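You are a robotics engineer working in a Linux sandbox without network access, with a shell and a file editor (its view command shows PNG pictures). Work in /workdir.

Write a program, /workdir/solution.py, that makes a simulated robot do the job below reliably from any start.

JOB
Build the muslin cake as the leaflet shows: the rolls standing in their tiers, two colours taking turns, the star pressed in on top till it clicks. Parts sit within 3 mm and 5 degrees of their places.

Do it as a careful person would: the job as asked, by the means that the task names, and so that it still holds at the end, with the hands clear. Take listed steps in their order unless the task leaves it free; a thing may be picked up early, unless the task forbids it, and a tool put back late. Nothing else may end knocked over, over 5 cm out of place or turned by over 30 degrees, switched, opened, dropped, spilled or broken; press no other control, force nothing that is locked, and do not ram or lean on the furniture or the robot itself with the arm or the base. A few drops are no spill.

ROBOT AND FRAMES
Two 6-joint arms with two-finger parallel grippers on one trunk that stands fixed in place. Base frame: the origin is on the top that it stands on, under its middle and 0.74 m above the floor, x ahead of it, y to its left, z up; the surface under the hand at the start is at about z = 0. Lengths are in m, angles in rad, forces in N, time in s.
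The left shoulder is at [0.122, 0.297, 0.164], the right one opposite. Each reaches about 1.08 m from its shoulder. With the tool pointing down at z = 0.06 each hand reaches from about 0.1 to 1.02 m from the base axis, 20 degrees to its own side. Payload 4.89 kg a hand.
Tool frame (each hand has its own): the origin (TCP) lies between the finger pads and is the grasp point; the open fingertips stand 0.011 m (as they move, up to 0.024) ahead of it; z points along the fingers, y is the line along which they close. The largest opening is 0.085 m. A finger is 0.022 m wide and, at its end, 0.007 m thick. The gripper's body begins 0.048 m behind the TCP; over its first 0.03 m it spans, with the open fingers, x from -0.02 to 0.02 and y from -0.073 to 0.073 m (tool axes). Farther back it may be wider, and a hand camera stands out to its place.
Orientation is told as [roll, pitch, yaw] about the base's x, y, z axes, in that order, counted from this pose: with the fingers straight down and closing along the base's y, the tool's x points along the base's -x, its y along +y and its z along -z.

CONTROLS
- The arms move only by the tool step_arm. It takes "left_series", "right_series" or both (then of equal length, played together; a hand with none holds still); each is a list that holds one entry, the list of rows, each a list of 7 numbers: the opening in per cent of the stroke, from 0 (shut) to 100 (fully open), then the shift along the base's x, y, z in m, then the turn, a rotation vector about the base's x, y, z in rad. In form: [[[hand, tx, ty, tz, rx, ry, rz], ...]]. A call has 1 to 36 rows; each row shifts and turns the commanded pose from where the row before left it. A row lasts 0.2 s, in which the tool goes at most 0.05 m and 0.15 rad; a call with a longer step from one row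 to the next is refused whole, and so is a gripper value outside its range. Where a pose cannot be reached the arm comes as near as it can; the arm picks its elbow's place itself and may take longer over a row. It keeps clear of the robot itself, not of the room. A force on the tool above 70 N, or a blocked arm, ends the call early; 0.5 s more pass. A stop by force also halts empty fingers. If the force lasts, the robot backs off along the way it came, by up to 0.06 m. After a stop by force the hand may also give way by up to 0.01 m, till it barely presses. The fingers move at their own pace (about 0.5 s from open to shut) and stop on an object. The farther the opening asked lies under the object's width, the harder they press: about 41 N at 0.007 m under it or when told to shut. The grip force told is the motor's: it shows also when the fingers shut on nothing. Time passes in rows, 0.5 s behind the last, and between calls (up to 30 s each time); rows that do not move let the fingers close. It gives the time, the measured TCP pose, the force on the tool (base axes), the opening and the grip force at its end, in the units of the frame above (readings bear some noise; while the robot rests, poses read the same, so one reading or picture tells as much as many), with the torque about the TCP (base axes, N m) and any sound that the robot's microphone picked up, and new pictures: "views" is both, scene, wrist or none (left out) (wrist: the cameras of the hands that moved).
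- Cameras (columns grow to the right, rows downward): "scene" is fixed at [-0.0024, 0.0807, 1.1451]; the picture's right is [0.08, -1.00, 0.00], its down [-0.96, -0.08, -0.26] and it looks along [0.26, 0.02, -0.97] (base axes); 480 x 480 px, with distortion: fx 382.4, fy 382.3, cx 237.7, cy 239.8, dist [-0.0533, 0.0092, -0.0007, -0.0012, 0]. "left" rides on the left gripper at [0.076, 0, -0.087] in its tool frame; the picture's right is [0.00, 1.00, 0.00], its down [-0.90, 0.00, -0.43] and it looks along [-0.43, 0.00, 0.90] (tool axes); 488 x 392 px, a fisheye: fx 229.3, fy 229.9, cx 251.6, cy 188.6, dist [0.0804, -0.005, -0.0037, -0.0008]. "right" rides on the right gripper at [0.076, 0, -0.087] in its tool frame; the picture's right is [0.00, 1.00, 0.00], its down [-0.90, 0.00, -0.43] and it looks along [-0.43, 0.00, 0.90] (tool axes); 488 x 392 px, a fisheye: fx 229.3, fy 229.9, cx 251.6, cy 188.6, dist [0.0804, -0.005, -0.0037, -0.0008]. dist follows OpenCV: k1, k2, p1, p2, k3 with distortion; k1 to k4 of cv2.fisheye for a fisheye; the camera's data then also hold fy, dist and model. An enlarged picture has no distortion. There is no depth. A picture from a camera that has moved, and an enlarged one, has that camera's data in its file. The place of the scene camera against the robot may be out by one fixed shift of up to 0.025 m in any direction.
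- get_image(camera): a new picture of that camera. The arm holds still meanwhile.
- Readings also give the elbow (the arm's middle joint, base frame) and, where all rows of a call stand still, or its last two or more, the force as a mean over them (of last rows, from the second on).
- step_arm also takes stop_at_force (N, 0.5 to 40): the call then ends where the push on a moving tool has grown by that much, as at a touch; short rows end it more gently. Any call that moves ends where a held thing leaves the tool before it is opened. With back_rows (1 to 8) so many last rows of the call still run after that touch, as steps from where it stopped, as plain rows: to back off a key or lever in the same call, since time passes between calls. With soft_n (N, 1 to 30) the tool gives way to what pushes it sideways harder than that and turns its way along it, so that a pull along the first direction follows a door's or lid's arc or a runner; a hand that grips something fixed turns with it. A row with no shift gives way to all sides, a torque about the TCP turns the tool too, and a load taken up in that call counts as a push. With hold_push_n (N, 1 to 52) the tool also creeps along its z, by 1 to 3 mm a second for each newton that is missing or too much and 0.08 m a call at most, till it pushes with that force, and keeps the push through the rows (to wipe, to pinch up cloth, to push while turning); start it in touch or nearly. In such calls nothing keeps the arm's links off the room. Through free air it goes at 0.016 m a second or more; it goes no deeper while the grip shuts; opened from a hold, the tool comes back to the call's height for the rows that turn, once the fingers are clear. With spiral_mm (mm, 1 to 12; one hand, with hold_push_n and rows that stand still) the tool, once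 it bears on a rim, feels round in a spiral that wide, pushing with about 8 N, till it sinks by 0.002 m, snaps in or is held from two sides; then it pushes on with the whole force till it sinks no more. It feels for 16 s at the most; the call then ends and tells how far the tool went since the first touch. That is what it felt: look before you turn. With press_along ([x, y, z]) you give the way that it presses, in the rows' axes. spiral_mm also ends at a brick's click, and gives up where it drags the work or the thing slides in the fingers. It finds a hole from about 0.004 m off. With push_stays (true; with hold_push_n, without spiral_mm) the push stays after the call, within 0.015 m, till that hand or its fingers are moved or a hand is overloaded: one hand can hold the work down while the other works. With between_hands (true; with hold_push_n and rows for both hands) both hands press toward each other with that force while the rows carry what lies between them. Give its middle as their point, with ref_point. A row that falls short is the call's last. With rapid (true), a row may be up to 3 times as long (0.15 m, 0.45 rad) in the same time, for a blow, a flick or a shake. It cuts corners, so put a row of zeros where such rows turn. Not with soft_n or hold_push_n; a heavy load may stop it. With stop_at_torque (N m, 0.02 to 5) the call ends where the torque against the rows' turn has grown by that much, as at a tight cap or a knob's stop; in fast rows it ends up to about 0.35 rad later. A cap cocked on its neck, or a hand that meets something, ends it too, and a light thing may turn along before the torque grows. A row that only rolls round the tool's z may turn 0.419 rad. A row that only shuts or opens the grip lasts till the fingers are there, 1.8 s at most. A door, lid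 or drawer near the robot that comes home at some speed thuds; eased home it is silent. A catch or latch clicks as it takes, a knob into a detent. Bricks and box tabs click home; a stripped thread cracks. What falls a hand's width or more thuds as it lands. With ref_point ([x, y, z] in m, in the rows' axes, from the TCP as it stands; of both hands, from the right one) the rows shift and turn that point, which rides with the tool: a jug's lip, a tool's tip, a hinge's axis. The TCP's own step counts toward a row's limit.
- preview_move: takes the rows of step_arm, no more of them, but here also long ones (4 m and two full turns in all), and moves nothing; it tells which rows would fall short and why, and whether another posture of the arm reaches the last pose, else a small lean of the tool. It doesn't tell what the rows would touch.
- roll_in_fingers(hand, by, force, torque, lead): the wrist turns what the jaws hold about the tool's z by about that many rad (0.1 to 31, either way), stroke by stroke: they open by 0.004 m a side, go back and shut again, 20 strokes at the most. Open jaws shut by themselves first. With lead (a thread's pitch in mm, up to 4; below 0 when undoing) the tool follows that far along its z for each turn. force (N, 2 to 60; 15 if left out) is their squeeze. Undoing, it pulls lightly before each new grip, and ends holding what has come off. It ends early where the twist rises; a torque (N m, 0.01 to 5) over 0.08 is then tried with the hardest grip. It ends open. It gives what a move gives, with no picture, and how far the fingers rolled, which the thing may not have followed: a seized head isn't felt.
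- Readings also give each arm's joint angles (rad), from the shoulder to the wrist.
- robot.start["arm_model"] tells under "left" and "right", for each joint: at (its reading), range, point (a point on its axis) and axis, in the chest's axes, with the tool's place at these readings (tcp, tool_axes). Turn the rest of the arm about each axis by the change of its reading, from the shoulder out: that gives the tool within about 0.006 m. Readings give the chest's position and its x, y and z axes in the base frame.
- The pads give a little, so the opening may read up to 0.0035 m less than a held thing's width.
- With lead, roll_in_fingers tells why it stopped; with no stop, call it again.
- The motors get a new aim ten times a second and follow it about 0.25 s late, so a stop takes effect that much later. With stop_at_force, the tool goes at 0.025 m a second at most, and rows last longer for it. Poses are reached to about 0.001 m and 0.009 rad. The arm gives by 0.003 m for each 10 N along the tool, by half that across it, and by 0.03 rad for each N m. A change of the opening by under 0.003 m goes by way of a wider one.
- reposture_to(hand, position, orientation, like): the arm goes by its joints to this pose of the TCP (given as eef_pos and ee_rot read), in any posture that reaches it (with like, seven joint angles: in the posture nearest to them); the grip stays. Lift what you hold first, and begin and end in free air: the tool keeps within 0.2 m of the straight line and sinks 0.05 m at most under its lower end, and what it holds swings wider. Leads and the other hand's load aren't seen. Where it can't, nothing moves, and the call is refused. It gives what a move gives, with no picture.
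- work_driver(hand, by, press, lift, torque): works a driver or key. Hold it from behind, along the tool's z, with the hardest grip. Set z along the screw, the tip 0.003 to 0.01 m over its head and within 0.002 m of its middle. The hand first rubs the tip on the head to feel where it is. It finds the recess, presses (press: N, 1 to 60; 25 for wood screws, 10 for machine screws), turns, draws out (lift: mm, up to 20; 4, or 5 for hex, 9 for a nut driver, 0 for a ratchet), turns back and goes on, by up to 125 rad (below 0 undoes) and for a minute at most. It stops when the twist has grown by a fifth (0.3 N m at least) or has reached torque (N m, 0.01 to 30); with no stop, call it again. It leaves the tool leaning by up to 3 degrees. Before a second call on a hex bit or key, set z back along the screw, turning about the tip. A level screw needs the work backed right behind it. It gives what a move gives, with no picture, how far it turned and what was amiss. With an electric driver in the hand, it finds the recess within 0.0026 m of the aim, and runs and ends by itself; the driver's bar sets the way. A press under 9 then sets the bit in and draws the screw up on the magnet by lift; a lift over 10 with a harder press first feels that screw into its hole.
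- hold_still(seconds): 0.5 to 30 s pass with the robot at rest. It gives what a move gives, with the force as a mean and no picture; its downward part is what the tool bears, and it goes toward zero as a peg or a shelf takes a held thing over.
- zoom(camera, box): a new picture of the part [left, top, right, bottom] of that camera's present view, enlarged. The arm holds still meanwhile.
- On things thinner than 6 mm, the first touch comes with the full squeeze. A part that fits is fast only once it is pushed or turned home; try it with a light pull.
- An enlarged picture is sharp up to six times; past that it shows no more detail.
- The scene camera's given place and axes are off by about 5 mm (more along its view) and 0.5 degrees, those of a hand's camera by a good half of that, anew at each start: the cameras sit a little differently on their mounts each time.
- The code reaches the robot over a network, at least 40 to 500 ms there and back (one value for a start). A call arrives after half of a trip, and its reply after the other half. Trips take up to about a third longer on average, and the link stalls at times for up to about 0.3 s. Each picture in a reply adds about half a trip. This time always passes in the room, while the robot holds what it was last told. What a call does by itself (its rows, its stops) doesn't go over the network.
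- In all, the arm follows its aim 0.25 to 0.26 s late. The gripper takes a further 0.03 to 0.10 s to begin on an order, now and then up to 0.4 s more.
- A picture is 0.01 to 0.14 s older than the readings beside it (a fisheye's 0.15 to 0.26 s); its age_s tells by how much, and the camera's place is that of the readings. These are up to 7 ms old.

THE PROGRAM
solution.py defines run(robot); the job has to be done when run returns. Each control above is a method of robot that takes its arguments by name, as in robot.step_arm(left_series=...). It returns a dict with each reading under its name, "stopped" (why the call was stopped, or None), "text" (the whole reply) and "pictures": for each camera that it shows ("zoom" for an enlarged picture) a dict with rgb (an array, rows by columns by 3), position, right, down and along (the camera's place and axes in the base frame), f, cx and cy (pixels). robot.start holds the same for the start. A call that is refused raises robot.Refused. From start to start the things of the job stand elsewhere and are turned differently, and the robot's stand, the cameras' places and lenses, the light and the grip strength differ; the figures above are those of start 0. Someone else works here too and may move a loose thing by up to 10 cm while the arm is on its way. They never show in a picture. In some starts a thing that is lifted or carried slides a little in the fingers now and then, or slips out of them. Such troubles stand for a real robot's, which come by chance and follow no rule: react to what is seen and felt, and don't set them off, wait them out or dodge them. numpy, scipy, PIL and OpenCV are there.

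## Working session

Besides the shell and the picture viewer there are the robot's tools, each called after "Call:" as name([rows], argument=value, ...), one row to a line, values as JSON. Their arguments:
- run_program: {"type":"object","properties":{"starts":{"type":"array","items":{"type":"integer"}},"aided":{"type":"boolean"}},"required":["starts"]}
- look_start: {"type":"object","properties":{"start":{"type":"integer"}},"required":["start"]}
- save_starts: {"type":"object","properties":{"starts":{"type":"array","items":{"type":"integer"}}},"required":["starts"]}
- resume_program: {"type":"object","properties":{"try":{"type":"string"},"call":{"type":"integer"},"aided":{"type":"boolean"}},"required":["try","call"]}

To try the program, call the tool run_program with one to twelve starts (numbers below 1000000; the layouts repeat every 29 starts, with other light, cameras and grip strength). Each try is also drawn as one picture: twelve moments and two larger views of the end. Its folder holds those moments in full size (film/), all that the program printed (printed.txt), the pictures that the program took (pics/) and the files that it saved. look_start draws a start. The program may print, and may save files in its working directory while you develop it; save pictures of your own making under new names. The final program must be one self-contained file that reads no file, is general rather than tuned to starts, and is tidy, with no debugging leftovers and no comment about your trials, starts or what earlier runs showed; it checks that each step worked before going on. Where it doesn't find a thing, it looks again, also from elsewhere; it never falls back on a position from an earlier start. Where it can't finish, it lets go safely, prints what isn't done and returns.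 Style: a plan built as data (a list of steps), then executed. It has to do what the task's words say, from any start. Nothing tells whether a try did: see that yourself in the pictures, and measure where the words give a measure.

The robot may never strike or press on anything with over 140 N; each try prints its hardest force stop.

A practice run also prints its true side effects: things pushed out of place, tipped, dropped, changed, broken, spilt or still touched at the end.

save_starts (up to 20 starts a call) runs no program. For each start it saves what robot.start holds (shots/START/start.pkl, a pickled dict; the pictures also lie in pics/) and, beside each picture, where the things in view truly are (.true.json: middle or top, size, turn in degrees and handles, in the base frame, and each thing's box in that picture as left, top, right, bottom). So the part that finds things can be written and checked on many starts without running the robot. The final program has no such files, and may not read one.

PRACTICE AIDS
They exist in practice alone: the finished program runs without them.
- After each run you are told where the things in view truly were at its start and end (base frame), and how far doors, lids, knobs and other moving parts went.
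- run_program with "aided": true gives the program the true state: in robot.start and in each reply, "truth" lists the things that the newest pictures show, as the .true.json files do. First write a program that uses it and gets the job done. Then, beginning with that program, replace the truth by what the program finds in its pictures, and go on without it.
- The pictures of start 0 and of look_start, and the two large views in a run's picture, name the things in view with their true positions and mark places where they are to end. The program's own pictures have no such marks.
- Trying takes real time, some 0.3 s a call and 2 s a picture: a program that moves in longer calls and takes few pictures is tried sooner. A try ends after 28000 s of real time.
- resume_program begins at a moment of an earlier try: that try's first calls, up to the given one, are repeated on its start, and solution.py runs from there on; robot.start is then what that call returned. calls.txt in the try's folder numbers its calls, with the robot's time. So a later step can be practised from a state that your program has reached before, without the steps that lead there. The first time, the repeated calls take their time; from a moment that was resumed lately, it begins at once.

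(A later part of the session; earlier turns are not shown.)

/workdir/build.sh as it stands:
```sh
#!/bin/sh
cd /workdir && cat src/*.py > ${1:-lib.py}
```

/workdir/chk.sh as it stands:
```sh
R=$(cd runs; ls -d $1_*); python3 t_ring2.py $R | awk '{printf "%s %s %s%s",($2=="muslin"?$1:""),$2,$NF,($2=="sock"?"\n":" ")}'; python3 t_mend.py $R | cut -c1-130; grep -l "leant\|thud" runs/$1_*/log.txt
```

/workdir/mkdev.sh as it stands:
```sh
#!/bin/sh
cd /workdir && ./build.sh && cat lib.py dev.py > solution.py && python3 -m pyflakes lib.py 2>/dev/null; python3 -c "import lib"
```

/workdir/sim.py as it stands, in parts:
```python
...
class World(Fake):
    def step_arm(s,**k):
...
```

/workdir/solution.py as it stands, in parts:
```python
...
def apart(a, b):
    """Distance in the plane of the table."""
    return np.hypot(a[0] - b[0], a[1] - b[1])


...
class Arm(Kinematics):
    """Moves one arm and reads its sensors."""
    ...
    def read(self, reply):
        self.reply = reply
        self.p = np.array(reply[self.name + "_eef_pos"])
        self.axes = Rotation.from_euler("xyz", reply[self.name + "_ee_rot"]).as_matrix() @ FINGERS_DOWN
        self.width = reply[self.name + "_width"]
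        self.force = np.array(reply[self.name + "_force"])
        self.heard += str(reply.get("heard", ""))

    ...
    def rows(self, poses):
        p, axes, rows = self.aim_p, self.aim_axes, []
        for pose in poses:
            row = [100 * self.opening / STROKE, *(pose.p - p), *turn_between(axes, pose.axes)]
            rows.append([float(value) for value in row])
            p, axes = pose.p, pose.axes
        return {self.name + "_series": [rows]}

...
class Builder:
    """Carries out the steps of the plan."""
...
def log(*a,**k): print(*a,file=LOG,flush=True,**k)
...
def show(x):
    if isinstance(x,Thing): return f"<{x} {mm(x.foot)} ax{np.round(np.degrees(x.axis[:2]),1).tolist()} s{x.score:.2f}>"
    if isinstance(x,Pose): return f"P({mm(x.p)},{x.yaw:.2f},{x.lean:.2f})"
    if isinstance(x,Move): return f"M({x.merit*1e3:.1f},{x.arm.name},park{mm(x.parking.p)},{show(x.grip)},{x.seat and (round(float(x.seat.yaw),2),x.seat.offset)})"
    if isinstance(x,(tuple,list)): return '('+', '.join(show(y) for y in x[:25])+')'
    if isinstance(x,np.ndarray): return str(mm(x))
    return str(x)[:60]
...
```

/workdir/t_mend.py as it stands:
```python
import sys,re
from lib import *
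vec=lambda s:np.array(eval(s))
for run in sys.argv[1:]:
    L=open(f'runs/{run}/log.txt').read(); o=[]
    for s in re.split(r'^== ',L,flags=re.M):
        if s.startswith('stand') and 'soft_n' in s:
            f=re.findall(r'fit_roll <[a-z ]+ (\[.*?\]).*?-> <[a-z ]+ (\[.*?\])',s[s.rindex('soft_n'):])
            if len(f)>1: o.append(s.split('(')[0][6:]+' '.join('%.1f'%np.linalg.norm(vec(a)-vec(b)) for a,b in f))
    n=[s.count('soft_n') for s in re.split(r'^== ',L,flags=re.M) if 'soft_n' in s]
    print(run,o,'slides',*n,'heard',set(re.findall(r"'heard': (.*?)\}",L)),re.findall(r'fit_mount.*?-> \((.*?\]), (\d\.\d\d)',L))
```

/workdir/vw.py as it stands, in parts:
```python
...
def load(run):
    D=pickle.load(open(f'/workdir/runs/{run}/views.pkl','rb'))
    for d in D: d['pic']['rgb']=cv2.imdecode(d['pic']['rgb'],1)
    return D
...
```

Call:
run_program(starts=[62,70,71,72,94,95])

```text
start 62: the program ran to its end; ended at 1161 s after 695 calls; force stops 0; side effects: none; picture: runs/028_start62/film.png
truly, at the start (base frame, m): cake board middle [0.284, -0.05, 0.059], turned -88.0 degrees; rolled muslin middle [0.089, 0.095, 0.038], turned -152.0 degrees; rolled muslin middle [0.305, 0.229, 0.038], turned 171.0 degrees; rolled muslin middle [0.52, 0.311, 0.038], turned 128.0 degrees; rolled muslin middle [0.031, 0.177, 0.038], turned 41.0 degrees; rolled muslin middle [0.236, 0.402, 0.038], turned -87.0 degrees; rolled muslin middle [0.283, 0.141, 0.038], turned 3.0 degrees; wide cake tier middle [0.42, 0.158, 0.04], turned -91.0 degrees; rolled face cloth middle [0.41, -0.358, 0.029], turned 26.0 degrees; rolled face cloth middle [0.038, -0.227, 0.029], turned 173.0 degrees; rolled face cloth middle [0.114, -0.116, 0.029], turned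 -43.0 degrees; rolled face cloth middle [0.48, -0.433, 0.029], turned 19.0 degrees; rolled face cloth middle [0.2, -0.26, 0.029], turned -72.0 degrees; rolled face cloth middle [0.328, -0.475, 0.029], turned 85.0 degrees; narrow cake tier middle [0.415, -0.239, 0.025], turned 1.0 degrees; rolled sock middle [0.318, -0.26, 0.022], turned 22.0 degrees
truly, at the end (base frame, m): cake board middle [0.285, -0.05, 0.059], turned -88.0 degrees; rolled muslin middle [0.24, -0.051, 0.062], turned -159.0 degrees; rolled muslin middle [0.329, -0.051, 0.062], turned 169.0 degrees; rolled muslin middle [0.263, -0.012, 0.062], turned 41.0 degrees; rolled muslin middle [0.308, -0.012, 0.062], turned -165.0 degrees; rolled muslin middle [0.262, -0.089, 0.062], turned 0.0 degrees; wide cake tier middle [0.285, -0.05, 0.141], turned -90.0 degrees; rolled face cloth middle [0.301, -0.021, 0.134], turned 23.0 degrees; rolled face cloth middle [0.268, -0.08, 0.134], turned -174.0 degrees; rolled face cloth middle [0.251, -0.051, 0.134], turned -45.0 degrees; rolled face cloth middle [0.267, -0.021, 0.134], turned 19.0 degrees; rolled face cloth middle [0.302, -0.08, 0.134], turned -134.0 degrees; rolled face cloth middle [0.319, -0.049, 0.134], turned 82.0 degrees; narrow cake tier middle [0.284, -0.05, 0.189], turned 1.0 degrees; rolled sock middle [0.304, -0.065, 0.19], turned 28.0 degrees; rolled sock middle [0.277, -0.073, 0.19], turned 85.0 degrees
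stand face cloth 3 (yellow) in the wide tier: the fingers did not get down to the yellow face cloth
The cake is built.

start 70: the program ran to its end; ended at 1330 s after 679 calls; force stops 0; side effects: none; picture: runs/028_start70/film.png
truly, at the start (base frame, m): cake board middle [0.422, -0.067, 0.059], turned 96.0 degrees; rolled muslin middle [0.293, 0.405, 0.038], turned 40.0 degrees; rolled muslin middle [0.088, 0.191, 0.038], turned 110.0 degrees; rolled muslin middle [0.253, 0.296, 0.038], turned 81.0 degrees; rolled muslin middle [0.358, 0.1, 0.038], turned -102.0 degrees; rolled muslin middle [0.173, -0.041, 0.038], turned 150.0 degrees; rolled muslin middle [0.396, 0.448, 0.038], turned 155.0 degrees; wide cake tier middle [0.588, 0.292, 0.04], turned -61.0 degrees; rolled face cloth middle [0.221, -0.358, 0.029], turned -98.0 degrees; rolled face cloth middle [0.383, -0.384, 0.029], turned 110.0 degrees; rolled face cloth middle [0.364, -0.445, 0.029], turned -86.0 degrees; rolled face cloth middle [0.409, -0.506, 0.029], turned 91.0 degrees; rolled face cloth middle [0.251, -0.093, 0.029], turned -46.0 degrees; rolled face cloth middle [0.355, -0.217, 0.029], turned 19.0 degrees; narrow cake tier middle [0.45, -0.262, 0.025], turned 15.0 degrees; rolled sock middle [0.315, -0.364, 0.022], turned -86.0 degrees
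truly, at the end (base frame, m): cake board middle [0.422, -0.067, 0.059], turned 96.0 degrees; rolled muslin middle [0.467, -0.067, 0.062], turned 107.0 degrees; rolled muslin middle [0.444, -0.106, 0.062], turned 78.0 degrees; rolled muslin middle [0.399, -0.106, 0.062], turned -104.0 degrees; rolled muslin middle [0.378, -0.068, 0.062], turned 148.0 degrees; rolled muslin middle [0.399, -0.029, 0.062], turned 154.0 degrees; wide cake tier middle [0.423, -0.067, 0.141], turned -62.0 degrees; rolled face cloth middle [0.44, -0.039, 0.134], turned -42.0 degrees; rolled face cloth middle [0.457, -0.067, 0.134], turned 106.0 degrees; rolled face cloth middle [0.44, -0.097, 0.134], turned -74.0 degrees; rolled face cloth middle [0.405, -0.038, 0.134], turned 109.0 degrees; rolled face cloth middle [0.389, -0.067, 0.134], turned -49.0 degrees; rolled face cloth middle [0.406, -0.097, 0.134], turned 15.0 degrees; narrow cake tier middle [0.423, -0.067, 0.189], turned 16.0 degrees; rolled sock middle [0.417, -0.091, 0.19], turned -92.0 degrees; rolled sock middle [0.443, -0.081, 0.19], turned -95.0 degrees
The cake is built.

start 71: the program ran to its end; ended at 1053 s after 677 calls; force stops 0; side effects: none; picture: runs/028_start71/film.png
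truly, at the start (base frame, m): cake board middle [0.256, 0.086, 0.059], turned 96.0 degrees; rolled muslin middle [0.191, 0.431, 0.038], turned 173.0 degrees; rolled muslin middle [0.284, 0.25, 0.038], turned 79.0 degrees; rolled muslin middle [0.21, 0.341, 0.038], turned 119.0 degrees; rolled muslin middle [0.404, 0.527, 0.038], turned 5.0 degrees; rolled muslin middle [0.186, 0.261, 0.038], turned -43.0 degrees; rolled muslin middle [0.55, 0.471, 0.038], turned -172.0 degrees; wide cake tier middle [0.436, 0.235, 0.04], turned -93.0 degrees; rolled face cloth middle [0.116, -0.2, 0.029], turned 179.0 degrees; rolled face cloth middle [0.207, -0.288, 0.029], turned 118.0 degrees; rolled face cloth middle [0.413, -0.143, 0.029], turned -98.0 degrees; rolled face cloth middle [0.526, -0.18, 0.029], turned -44.0 degrees; rolled face cloth middle [0.279, -0.12, 0.029], turned -37.0 degrees; rolled face cloth middle [0.495, 0.134, 0.029], turned -46.0 degrees; narrow cake tier middle [0.457, -0.031, 0.025], turned 49.0 degrees; rolled sock middle [0.366, -0.218, 0.022], turned -73.0 degrees
truly, at the end (base frame, m): cake board middle [0.257, 0.085, 0.059], turned 96.0 degrees; rolled muslin middle [0.234, 0.046, 0.062], turned 76.0 degrees; rolled muslin middle [0.28, 0.047, 0.062], turned 101.0 degrees; rolled muslin middle [0.302, 0.085, 0.062], turned 2.0 degrees; rolled muslin middle [0.212, 0.084, 0.062], turned -46.0 degrees; rolled muslin middle [0.235, 0.124, 0.062], turned -172.0 degrees; wide cake tier middle [0.257, 0.085, 0.141], turned -92.0 degrees; rolled face cloth middle [0.274, 0.115, 0.134], turned 176.0 degrees; rolled face cloth middle [0.239, 0.115, 0.134], turned 104.0 degrees; rolled face cloth middle [0.275, 0.057, 0.134], turned -101.0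 degrees; rolled face cloth middle [0.29, 0.087, 0.134], turned -48.0 degrees; rolled face cloth middle [0.223, 0.084, 0.134], turned -38.0 degrees; rolled face cloth middle [0.241, 0.055, 0.134], turned -47.0 degrees; narrow cake tier middle [0.257, 0.086, 0.189], turned 51.0 degrees; rolled sock middle [0.25, 0.064, 0.19], turned -64.0 degrees; rolled sock middle [0.25, 0.11, 0.19], turned -59.0 degrees
The cake is built.

start 72: the program ran to its end; ended at 1208 s after 670 calls; force stops 0; side effects: none; picture: runs/028_start72/film.png
truly, at the start (base frame, m): cake board middle [0.27, -0.136, 0.059], turned 79.0 degrees; rolled muslin middle [0.605, 0.168, 0.038], turned -4.0 degrees; rolled muslin middle [0.245, 0.119, 0.038], turned -145.0 degrees; rolled muslin middle [0.309, 0.224, 0.038], turned 96.0 degrees; rolled muslin middle [0.156, 0.13, 0.038], turned 58.0 degrees; rolled muslin middle [0.17, 0.325, 0.038], turned 177.0 degrees; rolled muslin middle [0.428, -0.119, 0.038], turned 149.0 degrees; wide cake tier middle [0.435, 0.064, 0.04], turned -84.0 degrees; rolled face cloth middle [0.19, 0.027, 0.029], turned -175.0 degrees; rolled face cloth middle [0.24, -0.465, 0.029], turned 77.0 degrees; rolled face cloth middle [0.29, -0.358, 0.029], turned 154.0 degrees; rolled face cloth middle [0.28, -0.546, 0.029], turned -130.0 degrees; rolled face cloth middle [0.463, -0.198, 0.029], turned 104.0 degrees; rolled face cloth middle [0.38, -0.306, 0.029], turned 19.0 degrees; narrow cake tier middle [0.472, -0.284, 0.025], turned -88.0 degrees; rolled sock middle [0.35, -0.596, 0.022], turned 156.0 degrees
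truly, at the end (base frame, m): cake board middle [0.27, -0.136, 0.059], turned 79.0 degrees; rolled muslin middle [0.293, -0.174, 0.062], turned -8.0 degrees; rolled muslin middle [0.315, -0.136, 0.062], turned -147.0 degrees; rolled muslin middle [0.224, -0.137, 0.062], turned 93.0 degrees; rolled muslin middle [0.248, -0.096, 0.062], turned 59.0 degrees; rolled muslin middle [0.293, -0.097, 0.062], turned -66.0 degrees; rolled muslin middle [0.248, -0.176, 0.062], turned 146.0 degrees; wide cake tier middle [0.27, -0.136, 0.141], turned -88.0 degrees; rolled face cloth middle [0.236, -0.136, 0.134], turned 177.0 degrees; rolled face cloth middle [0.253, -0.107, 0.134], turned 77.0 degrees; rolled face cloth middle [0.287, -0.106, 0.134], turned 151.0 degrees; rolled face cloth middle [0.304, -0.136, 0.134], turned -133.0 degrees; rolled face cloth middle [0.287, -0.165, 0.134], turned 101.0 degrees; rolled face cloth middle [0.253, -0.165, 0.134], turned 7.0 degrees; narrow cake tier middle [0.271, -0.136, 0.189], turned -87.0 degrees; rolled sock middle [0.29, -0.121, 0.19], turned 159.0 degrees
The cake is built.

start 94: the program ran to its end; ended at 1304 s after 736 calls; force stops 0; side effects: none; picture: runs/028_start94/film.png
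truly, at the start (base frame, m): cake board middle [0.266, 0.0, 0.059], turned 5.0 degrees; rolled muslin middle [0.347, 0.491, 0.038], turned -163.0 degrees; rolled muslin middle [0.102, 0.172, 0.038], turned 58.0 degrees; rolled muslin middle [0.125, 0.258, 0.038], turned -53.0 degrees; rolled muslin middle [0.205, 0.306, 0.038], turned -108.0 degrees; rolled muslin middle [0.329, 0.289, 0.038], turned -3.0 degrees; rolled muslin middle [0.416, 0.104, 0.038], turned -96.0 degrees; wide cake tier middle [0.482, 0.216, 0.04], turned -100.0 degrees; rolled face cloth middle [0.182, -0.379, 0.029], turned -93.0 degrees; rolled face cloth middle [0.21, -0.443, 0.029], turned 19.0 degrees; rolled face cloth middle [0.335, -0.154, 0.029], turned 83.0 degrees; rolled face cloth middle [0.495, 0.1, 0.029], turned 48.0 degrees; rolled face cloth middle [0.263, -0.208, 0.029], turned 113.0 degrees; rolled face cloth middle [0.369, -0.396, 0.029], turned -54.0 degrees; narrow cake tier middle [0.436, -0.149, 0.025], turned -79.0 degrees; rolled sock middle [0.138, -0.237, 0.022], turned 28.0 degrees
truly, at the end (base frame, m): cake board middle [0.267, -0.001, 0.059], turned 5.0 degrees; rolled muslin middle [0.311, -0.001, 0.062], turned 55.0 degrees; rolled muslin middle [0.222, -0.001, 0.062], turned -74.0 degrees; rolled muslin middle [0.243, 0.037, 0.062], turned -108.0 degrees; rolled muslin middle [0.288, -0.04, 0.062], turned 69.0 degrees; rolled muslin middle [0.244, -0.041, 0.062], turned -103.0 degrees; wide cake tier middle [0.266, 0.0, 0.141], turned -100.0 degrees; rolled face cloth middle [0.283, 0.029, 0.134], turned -127.0 degrees; rolled face cloth middle [0.249, 0.03, 0.134], turned 19.0 degrees; rolled face cloth middle [0.233, -0.001, 0.134], turned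 80.0 degrees; rolled face cloth middle [0.249, -0.03, 0.134], turned 46.0 degrees; rolled face cloth middle [0.284, -0.03, 0.134], turned 110.0 degrees; rolled face cloth middle [0.302, 0.0, 0.134], turned -58.0 degrees; narrow cake tier middle [0.266, 0.0, 0.189], turned -79.0 degrees; rolled sock middle [0.259, -0.023, 0.19], turned 37.0 degrees; rolled sock middle [0.259, 0.023, 0.19], turned -36.0 degrees
The cake is built.

start 95: the program ran to its end; ended at 1114 s after 736 calls; force stops 0; side effects: none; picture: runs/028_start95/film.png
truly, at the start (base frame, m): cake board middle [0.252, 0.004, 0.059], turned -95.0 degrees; rolled muslin middle [0.233, 0.174, 0.038], turned -122.0 degrees; rolled muslin middle [0.233, 0.249, 0.038], turned 104.0 degrees; rolled muslin middle [0.394, 0.446, 0.038], turned -177.0 degrees; rolled muslin middle [0.003, 0.187, 0.038], turned 2.0 degrees; rolled muslin middle [0.214, 0.342, 0.038], turned -90.0 degrees; rolled muslin middle [0.148, 0.216, 0.038], turned 134.0 degrees; wide cake tier middle [0.402, 0.253, 0.04], turned -1.0 degrees; rolled face cloth middle [0.403, -0.069, 0.029], turned -28.0 degrees; rolled face cloth middle [0.327, -0.372, 0.029], turned 148.0 degrees; rolled face cloth middle [0.216, -0.412, 0.016], turned 107.0 degrees; rolled face cloth middle [0.26, -0.21, 0.029], turned -4.0 degrees; rolled face cloth middle [0.398, -0.28, 0.029], turned -167.0 degrees; rolled face cloth middle [0.377, -0.438, 0.029], turned 119.0 degrees; narrow cake tier middle [0.445, 0.084, 0.025], turned -90.0 degrees; rolled sock middle [0.471, -0.159, 0.022], turned -175.0 degrees
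truly, at the end (base frame, m): cake board middle [0.252, 0.004, 0.059], turned -95.0 degrees; rolled muslin middle [0.208, 0.003, 0.062], turned -112.0 degrees; rolled muslin middle [0.297, 0.003, 0.062], turned 101.0 degrees; rolled muslin middle [0.23, 0.042, 0.062], turned 1.0 degrees; rolled muslin middle [0.276, 0.043, 0.062], turned -34.0 degrees; rolled muslin middle [0.23, -0.035, 0.062], turned 177.0 degrees; wide cake tier middle [0.252, 0.004, 0.141], turned 0.0 degrees; rolled face cloth middle [0.217, 0.003, 0.134], turned -45.0 degrees; rolled face cloth middle [0.286, 0.003, 0.134], turned 145.0 degrees; rolled face cloth middle [0.27, 0.033, 0.134], turned 129.0 degrees; rolled face cloth middle [0.236, -0.026, 0.134], turned -7.0 degrees; rolled face cloth middle [0.269, -0.026, 0.134], turned -171.0 degrees; rolled face cloth middle [0.236, 0.033, 0.134], turned 119.0 degrees; narrow cake tier middle [0.252, 0.003, 0.189], turned -90.0 degrees; rolled sock middle [0.271, 0.017, 0.19], turned -172.0 degrees; rolled sock middle [0.228, 0.004, 0.19], turned -34.0 degrees
stand muslin 1 (blue) in the board: the blue muslin is not where it was
The cake is built.
```

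```bash
cd /workdir; sh chk.sh 028
```

```text
028_start62 muslin 1.4  cloth 0.7  sock 0.8
028_start70 muslin 1.5  cloth 1.1  sock 1.2
028_start71 muslin 1.5  cloth 1.3  sock 1.0
028_start72 muslin 1.0  cloth 0.8  sock 0.9
028_start94 muslin 1.3  cloth 0.8  sock 0.9
028_start95 muslin 1.1  cloth 1.6  sock 1.2
028_start62 [] slides 2 2 2 2 2 2 1 2 2 2 2 2 2 1 2 2 2 2 2 2 heard {"'snap'"} [('[-2.7, 0.9, 0.1, 4.4, -2.2, 4.7]', '0.44'), ('[-
028_start70 [] slides 2 2 2 2 2 2 1 2 2 2 2 2 2 2 2 2 2 2 2 1 heard {"'snap'"} [('[-1.2, 1.7, -2.9, 0.9, -4.0, -1.0]', '0.35'), ('
028_start71 [] slides 2 2 2 2 2 2 1 2 2 2 2 2 2 1 2 2 2 2 2 2 heard {"'snap'"} [('[-0.4, 1.1, -0.4, 1.7, 0.1, -1.1]', '0.57'), ('[
028_start72 [] slides 2 2 2 2 2 2 1 2 2 2 2 2 2 1 2 2 2 2 2 2 heard {"'snap'"} [('[1.4, 1.0, 2.7, 3.3, 4.1, 1.6]', '0.24'), ('[0.6
028_start94 ['muslin 1 1.7 1.2'] slides 2 2 2 2 2 2 1 2 2 2 2 2 2 1 2 2 2 2 2 2 heard {"'snap'"} [('[-1.1, 0.1, 0.4, 0.8, -0.6, 3.
028_start95 [] slides 2 2 2 2 2 2 1 2 2 2 2 2 2 1 2 2 2 2 2 2 heard {"'snap'"} [('[0.8, -0.2, 0.1, -0.3, 1.1, -1.7]', '0.38'), ('[
```

```bash
cd /workdir; grep -B8 "did not get down" runs/028_start62/log.txt | cut -c1-190;  grep -A40 "did not get down" runs/028_start62/log.txt | grep "choose\|fit_" | head -4| cut -c1-190
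```

```text
    mv 405 r 45 P([203.7, -261.3, 112.2],2.88,0.00) err [0.4, 1.4, -1.3] [-2, -1, -4] F [0.0, -0.8, -0.3] w 47.5    
    pic 406 right zoom
  fit_roll <yellow face cloth [199.8, -260.2, 0.0] ax[0.0, 0.0] s0.90> -> <yellow face cloth [199.4, -259.9, 0.0] ax[0.0, 0.0] s0.90> 0.0s 
    mv 407 r 3 P([203.3, -261.0, 86.2],2.88,0.00) err [1.0, 1.0, -0.2] [-2, -1, -6] F [0.5, 0.3, -0.7] w 47.5    
    mv 408 r 1 P([202.3, -261.9, 86.2],2.88,0.00) err [0.8, 0.7, 0.2] [-2, -1, -6] F [-0.4, 1.3, -0.7] w 47.5    
    mv 409 r 8 P([202.3, -261.9, 59.0],2.88,0.00) err [0.6, 0.6, 4.1] [-2, -1, -6] F [0.1, -0.4, 0.1] w 47.5  stop_at_force   
    mv 410 r 1 P([202.3, -261.9, 59.0],2.88,0.00) err [0.6, 0.6, 4.1] [-2, -1, -6] F [1.0, 0.2, 0.2] w 47.5  stop_at_force   
    mv 411 r 1 P([202.3, -261.9, 59.0],2.88,0.00) err [0.6, 0.6, 4.1] [-2, -1, -6] F [-0.3, -0.3, 0.3] w 47.5  stop_at_force   
!! SETBACK ('the fingers did not get down to the yellow face cloth', array([ 0.19939142, -0.25993842,  0.029     ]))
  choose -> (<yellow face cloth [199.4, -259.9, 0.0] ax[0.0, 0.0] s0.90>, M(9.6,right,park[181.7, 843.7, 420.0],P([202.9, -257.9, 59.0],3.67,0.00),(8.85, -0.004))) 0.5s 
  fit_roll <yellow face cloth [199.4, -259.9, 0.0] ax[0.0, 0.0] s0.90> -> <yellow face cloth [199.8, -260.1, 0.0] ax[0.0, 0.0] s0.91> 0.0s 
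  fit_tray <wide tier [284.7, -49.9, 100.5] ax[0.0, 0.0] s0.00> -> <wide tier [285.0, -50.8, 100.5] ax[0.0, 0.0] s0.99> 0.1s 
  fit_roll <yellow face cloth [225.0, -11.6, 217.3] ax[0.1, -0.3] s0.90> -> <yellow face cloth [224.7, -12.4, 217.3] ax[0.1, -0.3] s0.78> 0.0s 
```

```bash
cd /workdir; cat > x4.py <<'E'

# ---- practice only: let parts fall on purpose to exercise the recovery
import random
RNG=random.Random(); DROPS={'wide tier','narrow tier','star','sock'}
_f2=Arm.follow; CAKE=[None]
_att2=Builder.attempt
def att2(self,step):
    CAKE[0]=self.room.cake[0].foot if self.room.cake and step.shape else None
    return _att2(self,step)
Builder.attempt=att2
def follow2(self,poses,**o):
    if self.load and len(poses)>8 and not o and self.load.shape.name in DROPS and CAKE[0] is not None:
        far=[i for i,p in enumerate(poses[:10]) if all(apart(q.p,CAKE[0])>.17 for q in poses[:i+1])]
        DROPS.discard(self.load.shape.name); k=RNG.choice(far or [0])
        R=self.rows(poses[:k+1]); R[self.name+'_series'][0][-1][0]+=20
        self.read(self.robot.step_arm(**R)); self.aim_p,self.aim_axes=poses[k].p,poses[k].axes
        log('!! DROPPED',self.load,'row',k,show(self.held),self.heard)
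        return _f2(self,[self.pose]*4)
    return _f2(self,poses,**o)
Arm.follow=follow2
E
./mkdev.sh; cp solution.py sol_028.py; cat x4.py >> solution.py
```

```text
(no output)
```

Call:
run_program(starts=[64,71,61,69,73,59])

```text
start 64: the program ran to its end; ended at 2085 s after 1260 calls; force stops 0; side effects: none; picture: runs/029_start64/film.png
truly, at the start (base frame, m): cake board middle [0.326, 0.097, 0.059], turned -97.0 degrees; rolled muslin middle [0.511, 0.053, 0.038], turned 168.0 degrees; rolled muslin middle [0.471, 0.548, 0.038], turned -49.0 degrees; rolled muslin middle [0.51, 0.224, 0.038], turned -165.0 degrees; rolled muslin middle [0.145, 0.246, 0.038], turned -34.0 degrees; rolled muslin middle [0.269, 0.389, 0.038], turned -9.0 degrees; rolled muslin middle [0.593, 0.394, 0.038], turned 68.0 degrees; wide cake tier middle [0.346, 0.283, 0.04], turned -81.0 degrees; rolled face cloth middle [0.159, 0.076, 0.029], turned 18.0 degrees; rolled face cloth middle [0.496, -0.185, 0.029], turned -69.0 degrees; rolled face cloth middle [0.415, -0.156, 0.029], turned 9.0 degrees; rolled face cloth middle [0.104, -0.073, 0.029], turned 78.0 degrees; rolled face cloth middle [0.31, -0.083, 0.029], turned -88.0 degrees; rolled face cloth middle [0.348, -0.333, 0.029], turned -50.0 degrees; narrow cake tier middle [0.522, -0.336, 0.025], turned 51.0 degrees; rolled sock middle [0.43, -0.231, 0.022], turned 157.0 degrees
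truly, at the end (base frame, m): cake board middle [0.326, 0.097, 0.059], turned -97.0 degrees; rolled muslin middle [0.282, 0.097, 0.062], turned 165.0 degrees; rolled muslin middle [0.305, 0.136, 0.062], turned -49.0 degrees; rolled muslin middle [0.348, 0.059, 0.062], turned -168.0 degrees; rolled muslin middle [0.304, 0.058, 0.062], turned -21.0 degrees; wide cake tier middle [0.327, 0.098, 0.141], turned -81.0 degrees; rolled face cloth middle [0.293, 0.098, 0.134], turned 30.0 degrees; rolled face cloth middle [0.31, 0.068, 0.134], turned 76.0 degrees; rolled face cloth middle [0.343, 0.068, 0.134], turned -91.0 degrees; rolled face cloth middle [0.31, 0.128, 0.134], turned -111.0 degrees; narrow cake tier middle [0.327, 0.098, 0.189], turned 49.0 degrees; rolled sock middle [0.347, 0.111, 0.19], turned 161.0 degrees; rolled sock middle [0.32, 0.121, 0.19], turned 166.0 degrees; rolled sock middle [0.346, 0.084, 0.19], turned -177.0 degrees; rolled sock middle [0.32, 0.076, 0.19], turned 111.0 degrees; rolled sock middle [0.302, 0.098, 0.19], turned 75.0 degrees
put the wide tier on the peg: the wide tier slipped out of the fingers
put the narrow tier on the peg: the narrow tier slipped out of the fingers
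stand sock 1 (pink) in the narrow tier: the pink sock slipped out of the fingers
press the star in: the star slipped out of the fingers
press the star in: no gold star is in sight and reach
press the star in: no gold star is in sight and reach
press the star in: no gold star is in sight and reach
press the star in: no gold star is in sight and reach
press the star in: no gold star is in sight and reach
Not done: press the star in; take the hands clear

start 71: the program ran to its end; ended at 1229 s after 811 calls; force stops 0; side effects: none; picture: runs/029_start71/film.png
truly, at the start (base frame, m): cake board middle [0.256, 0.086, 0.059], turned 96.0 degrees; rolled muslin middle [0.191, 0.431, 0.038], turned 173.0 degrees; rolled muslin middle [0.284, 0.25, 0.038], turned 79.0 degrees; rolled muslin middle [0.21, 0.341, 0.038], turned 119.0 degrees; rolled muslin middle [0.404, 0.527, 0.038], turned 5.0 degrees; rolled muslin middle [0.186, 0.261, 0.038], turned -43.0 degrees; rolled muslin middle [0.55, 0.471, 0.038], turned -172.0 degrees; wide cake tier middle [0.436, 0.235, 0.04], turned -93.0 degrees; rolled face cloth middle [0.116, -0.2, 0.029], turned 179.0 degrees; rolled face cloth middle [0.207, -0.288, 0.029], turned 118.0 degrees; rolled face cloth middle [0.413, -0.143, 0.029], turned -98.0 degrees; rolled face cloth middle [0.526, -0.18, 0.029], turned -44.0 degrees; rolled face cloth middle [0.279, -0.12, 0.029], turned -37.0 degrees; rolled face cloth middle [0.495, 0.134, 0.029], turned -46.0 degrees; narrow cake tier middle [0.457, -0.031, 0.025], turned 49.0 degrees; rolled sock middle [0.366, -0.218, 0.022], turned -73.0 degrees
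truly, at the end (base frame, m): cake board middle [0.259, 0.086, 0.059], turned 96.0 degrees; rolled muslin middle [0.281, 0.125, 0.062], turned -146.0 degrees; rolled muslin middle [0.236, 0.048, 0.062], turned 76.0 degrees; rolled muslin middle [0.281, 0.047, 0.062], turned 101.0 degrees; rolled muslin middle [0.303, 0.087, 0.062], turned 2.0 degrees; rolled muslin middle [0.213, 0.086, 0.062], turned -45.0 degrees; rolled muslin middle [0.236, 0.125, 0.062], turned -171.0 degrees; wide cake tier middle [0.258, 0.087, 0.141], turned -90.0 degrees; rolled face cloth middle [0.276, 0.116, 0.134], turned 176.0 degrees; rolled face cloth middle [0.241, 0.117, 0.134], turned 87.0 degrees; rolled face cloth middle [0.276, 0.058, 0.134], turned -102.0 degrees; rolled face cloth middle [0.292, 0.087, 0.134], turned -48.0 degrees; rolled face cloth middle [0.225, 0.087, 0.134], turned -40.0 degrees; rolled face cloth middle [0.242, 0.057, 0.134], turned -49.0 degrees; narrow cake tier middle [0.258, 0.088, 0.189], turned 52.0 degrees; rolled sock middle [0.251, 0.065, 0.19], turned -64.0 degrees
put the wide tier on the peg: the wide tier slipped out of the fingers
put the narrow tier on the peg: the narrow tier slipped out of the fingers
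stand sock 1 (pink) in the narrow tier: the pink sock slipped out of the fingers
press the star in: the star slipped out of the fingers
The cake is built.

start 61: the program ran to its end; ended at 1551 s after 962 calls; force stops 0; side effects: none; picture: runs/029_start61/film.png
truly, at the start (base frame, m): cake board middle [0.32, 0.07, 0.059], turned -90.0 degrees; rolled muslin middle [0.279, 0.523, 0.038], turned -73.0 degrees; rolled muslin middle [0.285, 0.294, 0.038], turned -43.0 degrees; rolled muslin middle [0.161, 0.163, 0.038], turned -178.0 degrees; rolled muslin middle [0.309, 0.43, 0.038], turned 55.0 degrees; rolled muslin middle [0.482, 0.198, 0.038], turned -34.0 degrees; rolled muslin middle [0.204, 0.367, 0.038], turned -174.0 degrees; wide cake tier middle [0.414, 0.313, 0.04], turned 178.0 degrees; rolled face cloth middle [0.349, 0.218, 0.029], turned 94.0 degrees; rolled face cloth middle [0.31, -0.14, 0.029], turned -18.0 degrees; rolled face cloth middle [0.386, -0.245, 0.029], turned -154.0 degrees; rolled face cloth middle [0.515, 0.08, 0.029], turned -116.0 degrees; rolled face cloth middle [0.481, -0.069, 0.029], turned 51.0 degrees; rolled face cloth middle [0.22, -0.078, 0.029], turned 56.0 degrees; narrow cake tier middle [0.191, -0.25, 0.025], turned -116.0 degrees; rolled sock middle [0.405, -0.317, 0.022], turned 35.0 degrees
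truly, at the end (base frame, m): cake board middle [0.32, 0.07, 0.059], turned -90.0 degrees; rolled muslin middle [0.343, 0.108, 0.062], turned -77.0 degrees; rolled muslin middle [0.298, 0.031, 0.062], turned -46.0 degrees; rolled muslin middle [0.275, 0.07, 0.062], turned 179.0 degrees; rolled muslin middle [0.365, 0.069, 0.062], turned 52.0 degrees; rolled muslin middle [0.344, 0.031, 0.062], turned -37.0 degrees; rolled muslin middle [0.298, 0.109, 0.062], turned -142.0 degrees; wide cake tier middle [0.377, 0.245, 0.058], turned 177.0 degrees; rolled face cloth middle [0.332, 0.189, 0.025], turned 119.0 degrees; rolled face cloth middle [0.31, -0.14, 0.029], turned -18.0 degrees; rolled face cloth middle [0.386, -0.245, 0.029], turned -154.0 degrees; rolled face cloth middle [0.515, 0.08, 0.029], turned -116.0 degrees; rolled face cloth middle [0.481, -0.069, 0.029], turned 51.0 degrees; rolled face cloth middle [0.22, -0.078, 0.029], turned 56.0 degrees; narrow cake tier middle [0.191, -0.25, 0.025], turned -116.0 degrees; rolled sock middle [0.405, -0.317, 0.022], turned 35.0 degrees
put the wide tier on the peg: the wide tier slipped out of the fingers
put the wide tier on the peg: the wide tier is not where it was
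put the wide tier on the peg: the wide tier is not where it was
put the wide tier on the peg: the wide tier is not where it was
put the wide tier on the peg: the wide tier is not where it was
put the wide tier on the peg: the wide tier is not where it was
Not done: put the wide tier on the peg; stand face cloth 1 (yellow) in the wide tier; stand face cloth 2 (green) in the wide tier; stand face cloth 3 (yellow) in the wide tier; stand face cloth 4 (green) in the wide tier; stand face cloth 5 (yellow) in the wide tier; stand face cloth 6 (green) in the wide tier; put the narrow tier on the peg; stand sock 1 (pink) in the narrow tier; stand sock 2 (pink) in the narrow tier; stand sock 3 (pink) in the narrow tier; stand sock 4 (pink) in the narrow tier; stand sock 5 (pink) in the narrow tier; press the star in; take the hands clear

start 69: the program ran to its end; ended at 2090 s after 1171 calls; force stops 0; side effects: none; picture: runs/029_start69/film.png
truly, at the start (base frame, m): cake board middle [0.32, 0.02, 0.059], turned -90.0 degrees; rolled muslin middle [0.465, -0.02, 0.038], turned 162.0 degrees; rolled muslin middle [0.107, 0.044, 0.038], turned 96.0 degrees; rolled muslin middle [0.535, 0.332, 0.038], turned -66.0 degrees; rolled muslin middle [0.243, 0.174, 0.038], turned -110.0 degrees; rolled muslin middle [0.356, 0.388, 0.038], turned 75.0 degrees; rolled muslin middle [0.468, 0.15, 0.038], turned -117.0 degrees; wide cake tier middle [0.36, 0.223, 0.04], turned 85.0 degrees; rolled face cloth middle [0.086, -0.133, 0.029], turned 54.0 degrees; rolled face cloth middle [0.215, -0.158, 0.029], turned 88.0 degrees; rolled face cloth middle [0.325, -0.324, 0.029], turned -27.0 degrees; rolled face cloth middle [0.18, -0.018, 0.029], turned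 69.0 degrees; rolled face cloth middle [0.088, -0.237, 0.029], turned -173.0 degrees; rolled face cloth middle [0.269, -0.222, 0.029], turned -10.0 degrees; narrow cake tier middle [0.464, -0.138, 0.025], turned -89.0 degrees; rolled sock middle [0.404, -0.261, 0.022], turned 166.0 degrees
truly, at the end (base frame, m): cake board middle [0.32, 0.02, 0.059], turned -90.0 degrees; rolled muslin middle [0.275, 0.019, 0.062], turned 159.0 degrees; rolled muslin middle [0.298, 0.059, 0.062], turned 154.0 degrees; rolled muslin middle [0.342, 0.059, 0.062], turned -64.0 degrees; rolled muslin middle [0.298, -0.019, 0.062], turned -113.0 degrees; wide cake tier middle [0.32, 0.02, 0.141], turned 83.0 degrees; rolled face cloth middle [0.286, 0.02, 0.134], turned 51.0 degrees; rolled face cloth middle [0.304, -0.009, 0.134], turned 66.0 degrees; rolled face cloth middle [0.304, 0.051, 0.134], turned 5.0 degrees; narrow cake tier middle [0.319, 0.02, 0.189], turned -89.0 degrees; rolled sock middle [0.313, -0.002, 0.19], turned 176.0 degrees; rolled sock middle [0.294, 0.02, 0.19], turned 11.0 degrees; rolled sock middle [0.312, 0.043, 0.19], turned 114.0 degrees; rolled sock middle [0.339, 0.035, 0.19], turned 148.0 degrees; rolled sock middle [0.339, 0.006, 0.19], turned 38.0 degrees; star topper middle [0.242, 0.104, 0.014], turned -9.0 degrees
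put the wide tier on the peg: the wide tier slipped out of the fingers
put the narrow tier on the peg: the narrow tier slipped out of the fingers
stand sock 1 (pink) in the narrow tier: the pink sock slipped out of the fingers
press the star in: the star slipped out of the fingers
press the star in: no gold star is in sight and reach
press the star in: no gold star is in sight and reach
press the star in: no gold star is in sight and reach
press the star in: no gold star is in sight and reach
press the star in: no gold star is in sight and reach
Not done: press the star in; take the hands clear

start 73: the program ran to its end; ended at 1689 s after 1013 calls; force stops 0; side effects: none; picture: runs/029_start73/film.png
truly, at the start (base frame, m): cake board middle [0.32, -0.03, 0.059], turned -90.0 degrees; rolled muslin middle [0.32, 0.36, 0.038], turned 132.0 degrees; rolled muslin middle [0.431, 0.156, 0.038], turned 149.0 degrees; rolled muslin middle [0.272, 0.274, 0.038], turned -143.0 degrees; rolled muslin middle [0.063, 0.211, 0.038], turned 33.0 degrees; rolled muslin middle [0.215, 0.17, 0.038], turned 137.0 degrees; rolled muslin middle [0.528, 0.404, 0.038], turned 179.0 degrees; wide cake tier middle [0.586, 0.258, 0.04], turned 2.0 degrees; rolled face cloth middle [0.123, -0.24, 0.029], turned 136.0 degrees; rolled face cloth middle [0.234, -0.363, 0.029], turned -99.0 degrees; rolled face cloth middle [0.392, -0.316, 0.029], turned 121.0 degrees; rolled face cloth middle [0.279, -0.166, 0.029], turned 18.0 degrees; rolled face cloth middle [0.176, -0.371, 0.029], turned 121.0 degrees; rolled face cloth middle [0.447, -0.245, 0.029], turned -175.0 degrees; narrow cake tier middle [0.485, -0.125, 0.025], turned -95.0 degrees; rolled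 sock middle [0.137, -0.155, 0.022], turned 9.0 degrees
truly, at the end (base frame, m): cake board middle [0.32, -0.03, 0.059], turned -90.0 degrees; rolled muslin middle [0.342, 0.008, 0.062], turned 128.0 degrees; rolled muslin middle [0.297, -0.07, 0.062], turned 146.0 degrees; rolled muslin middle [0.342, -0.069, 0.062], turned -146.0 degrees; rolled muslin middle [0.365, -0.03, 0.062], turned -30.0 degrees; rolled muslin middle [0.275, -0.031, 0.062], turned 134.0 degrees; rolled muslin middle [0.298, 0.008, 0.062], turned 176.0 degrees; wide cake tier middle [0.32, -0.03, 0.141], turned 3.0 degrees; rolled face cloth middle [0.286, -0.031, 0.134], turned 119.0 degrees; rolled face cloth middle [0.303, 0.0, 0.134], turned -116.0 degrees; rolled face cloth middle [0.338, -0.059, 0.134], turned 117.0 degrees; rolled face cloth middle [0.304, -0.06, 0.134], turned 60.0 degrees; rolled face cloth middle [0.337, 0.0, 0.134], turned 87.0 degrees; rolled face cloth middle [0.354, -0.03, 0.134], turned -178.0 degrees; narrow cake tier middle [0.32, -0.03, 0.189], turned -95.0 degrees; rolled sock middle [0.296, -0.03, 0.19], turned 17.0 degrees
put the wide tier on the peg: the wide tier slipped out of the fingers
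put the narrow tier on the peg: the narrow tier slipped out of the fingers
stand sock 1 (pink) in the narrow tier: the pink sock slipped out of the fingers
press the star in: the star slipped out of the fingers
press the star in: the star is not where it was
press the star in: the star is not where it was
press the star in: the star is not where it was
press the star in: the star is not where it was
press the star in: the star is not where it was
Not done: press the star in; take the hands clear

start 59: the program ran to its end; ended at 1254 s after 822 calls; force stops 0; side effects: none; picture: runs/029_start59/film.png
truly, at the start (base frame, m): cake board middle [0.408, 0.482, 0.059], turned 177.0 degrees; rolled muslin middle [0.323, 0.671, 0.038], turned -68.0 degrees; rolled muslin middle [0.249, 0.636, 0.038], turned 76.0 degrees; rolled muslin middle [0.058, 0.599, 0.038], turned -120.0 degrees; rolled muslin middle [0.348, 0.777, 0.038], turned -74.0 degrees; rolled muslin middle [0.355, 0.916, 0.038], turned -20.0 degrees; rolled muslin middle [0.079, 0.814, 0.038], turned -106.0 degrees; wide cake tier middle [0.45, 0.723, 0.04], turned -91.0 degrees; rolled face cloth middle [0.344, 0.06, 0.029], turned 83.0 degrees; rolled face cloth middle [0.252, 0.152, 0.029], turned -59.0 degrees; rolled face cloth middle [0.157, 0.289, 0.029], turned 135.0 degrees; rolled face cloth middle [0.257, 0.515, 0.029], turned -15.0 degrees; rolled face cloth middle [0.148, 0.172, 0.029], turned 10.0 degrees; rolled face cloth middle [0.519, 0.142, 0.029], turned -142.0 degrees; narrow cake tier middle [0.432, 0.282, 0.025], turned -94.0 degrees; rolled sock middle [0.267, 0.007, 0.022], turned 162.0 degrees
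truly, at the end (base frame, m): cake board middle [0.408, 0.482, 0.059], turned 177.0 degrees; rolled muslin middle [0.363, 0.481, 0.062], turned -86.0 degrees; rolled muslin middle [0.452, 0.481, 0.062], turned -77.0 degrees; wide cake tier middle [0.407, 0.482, 0.141], turned -89.0 degrees; rolled face cloth middle [0.425, 0.451, 0.134], turned 80.0 degrees; rolled face cloth middle [0.39, 0.45, 0.134], turned -14.0 degrees; rolled face cloth middle [0.373, 0.482, 0.134], turned 8.0 degrees; rolled face cloth middle [0.441, 0.482, 0.134], turned -144.0 degrees; narrow cake tier middle [0.408, 0.482, 0.189], turned -91.0 degrees; rolled sock middle [0.428, 0.495, 0.19], turned 165.0 degrees; rolled sock middle [0.4, 0.504, 0.19], turned -106.0 degrees; rolled sock middle [0.4, 0.458, 0.19], turned -23.0 degrees; rolled sock middle [0.384, 0.482, 0.19], turned -26.0 degrees; rolled sock middle [0.428, 0.467, 0.19], turned 126.0 degrees; star topper middle [0.408, 0.482, 0.239], turned 90.0 degrees
stand muslin 3 (blue) in the board: the blue muslin is not where it was
put the wide tier on the peg: the wide tier slipped out of the fingers
put the narrow tier on the peg: the narrow tier slipped out of the fingers
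stand sock 1 (pink) in the narrow tier: the pink sock slipped out of the fingers
press the star in: the star slipped out of the fingers
The cake is built.
```

```bash
cd /workdir && ls && ls runs | tail -20 && cat x4.py && wc -l src/*
```

```text
bench.py
build.sh
chk.sh
dev.py
e1.py
e2.py
e3.py
ed.py
ends.py
explib.py
fake.py
known.py
lay.py
lg.sh
lib.py
log.txt
meas.py
mkdev.sh
mkx.sh
mont.py
pics
runs
shots
sim.py
sol_028.py
solution.py
spi.py
src
src_015
src_016
src_018
src_023
src_025
start0
sv.py
t_a.py
t_bias.py
t_cal.py
t_cal0.py
t_cov.py
t_crop.py
t_dbg.py
t_depth.py
t_dims.py
t_doubt.py
t_foot.py
t_guard.py
t_held.py
t_ly.py
t_lys.py
t_m.py
t_mend.py
t_near.py
t_phase.py
t_prof.py
t_ring.py
t_ring2.py
t_ring3.py
t_ring4.py
t_ring5.py
t_scan.py
t_slide.py
t_slips.py
t_star2.py
t_state.py
t_sts.py
t_tier.py
t_w.py
t_white.py
vw.py
x1.py
x2.py
x3.py
x4.py
026_start74
026_start77
027_start59
027_start61
027_start69
027_start73
027_start75
027_start76
028_start62
028_start70
028_start71
028_start72
028_start94
028_start95
029_start59
029_start61
029_start64
029_start69
029_start71
029_start73

# ---- practice only: let parts fall on purpose to exercise the recovery
import random
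RNG=random.Random(); DROPS={'wide tier','narrow tier','star','sock'}
_f2=Arm.follow; CAKE=[None]
_att2=Builder.attempt
def att2(self,step):
    CAKE[0]=self.room.cake[0].foot if self.room.cake and step.shape else None
    return _att2(self,step)
Builder.attempt=att2
def follow2(self,poses,**o):
    if self.load and len(poses)>8 and not o and self.load.shape.name in DROPS and CAKE[0] is not None:
        far=[i for i,p in enumerate(poses[:10]) if all(apart(q.p,CAKE[0])>.17 for q in poses[:i+1])]
        DROPS.discard(self.load.shape.name); k=RNG.choice(far or [0])
        R=self.rows(poses[:k+1]); R[self.name+'_series'][0][-1][0]+=20
        self.read(self.robot.step_arm(**R)); self.aim_p,self.aim_axes=poses[k].p,poses[k].axes
        log('!! DROPPED',self.load,'row',k,show(self.held),self.heard)
        return _f2(self,[self.pose]*4)
    return _f2(self,poses,**o)
Arm.follow=follow2
   225 src/10_body.py
   105 src/15_parts.py
   115 src/20_view.py
   130 src/30_scan.py
   241 src/40_fit.py
   167 src/50_arm.py
   169 src/60_room.py
   244 src/70_lookout.py
   616 src/80_builder.py
    38 src/90_plan.py
  2050 total
```

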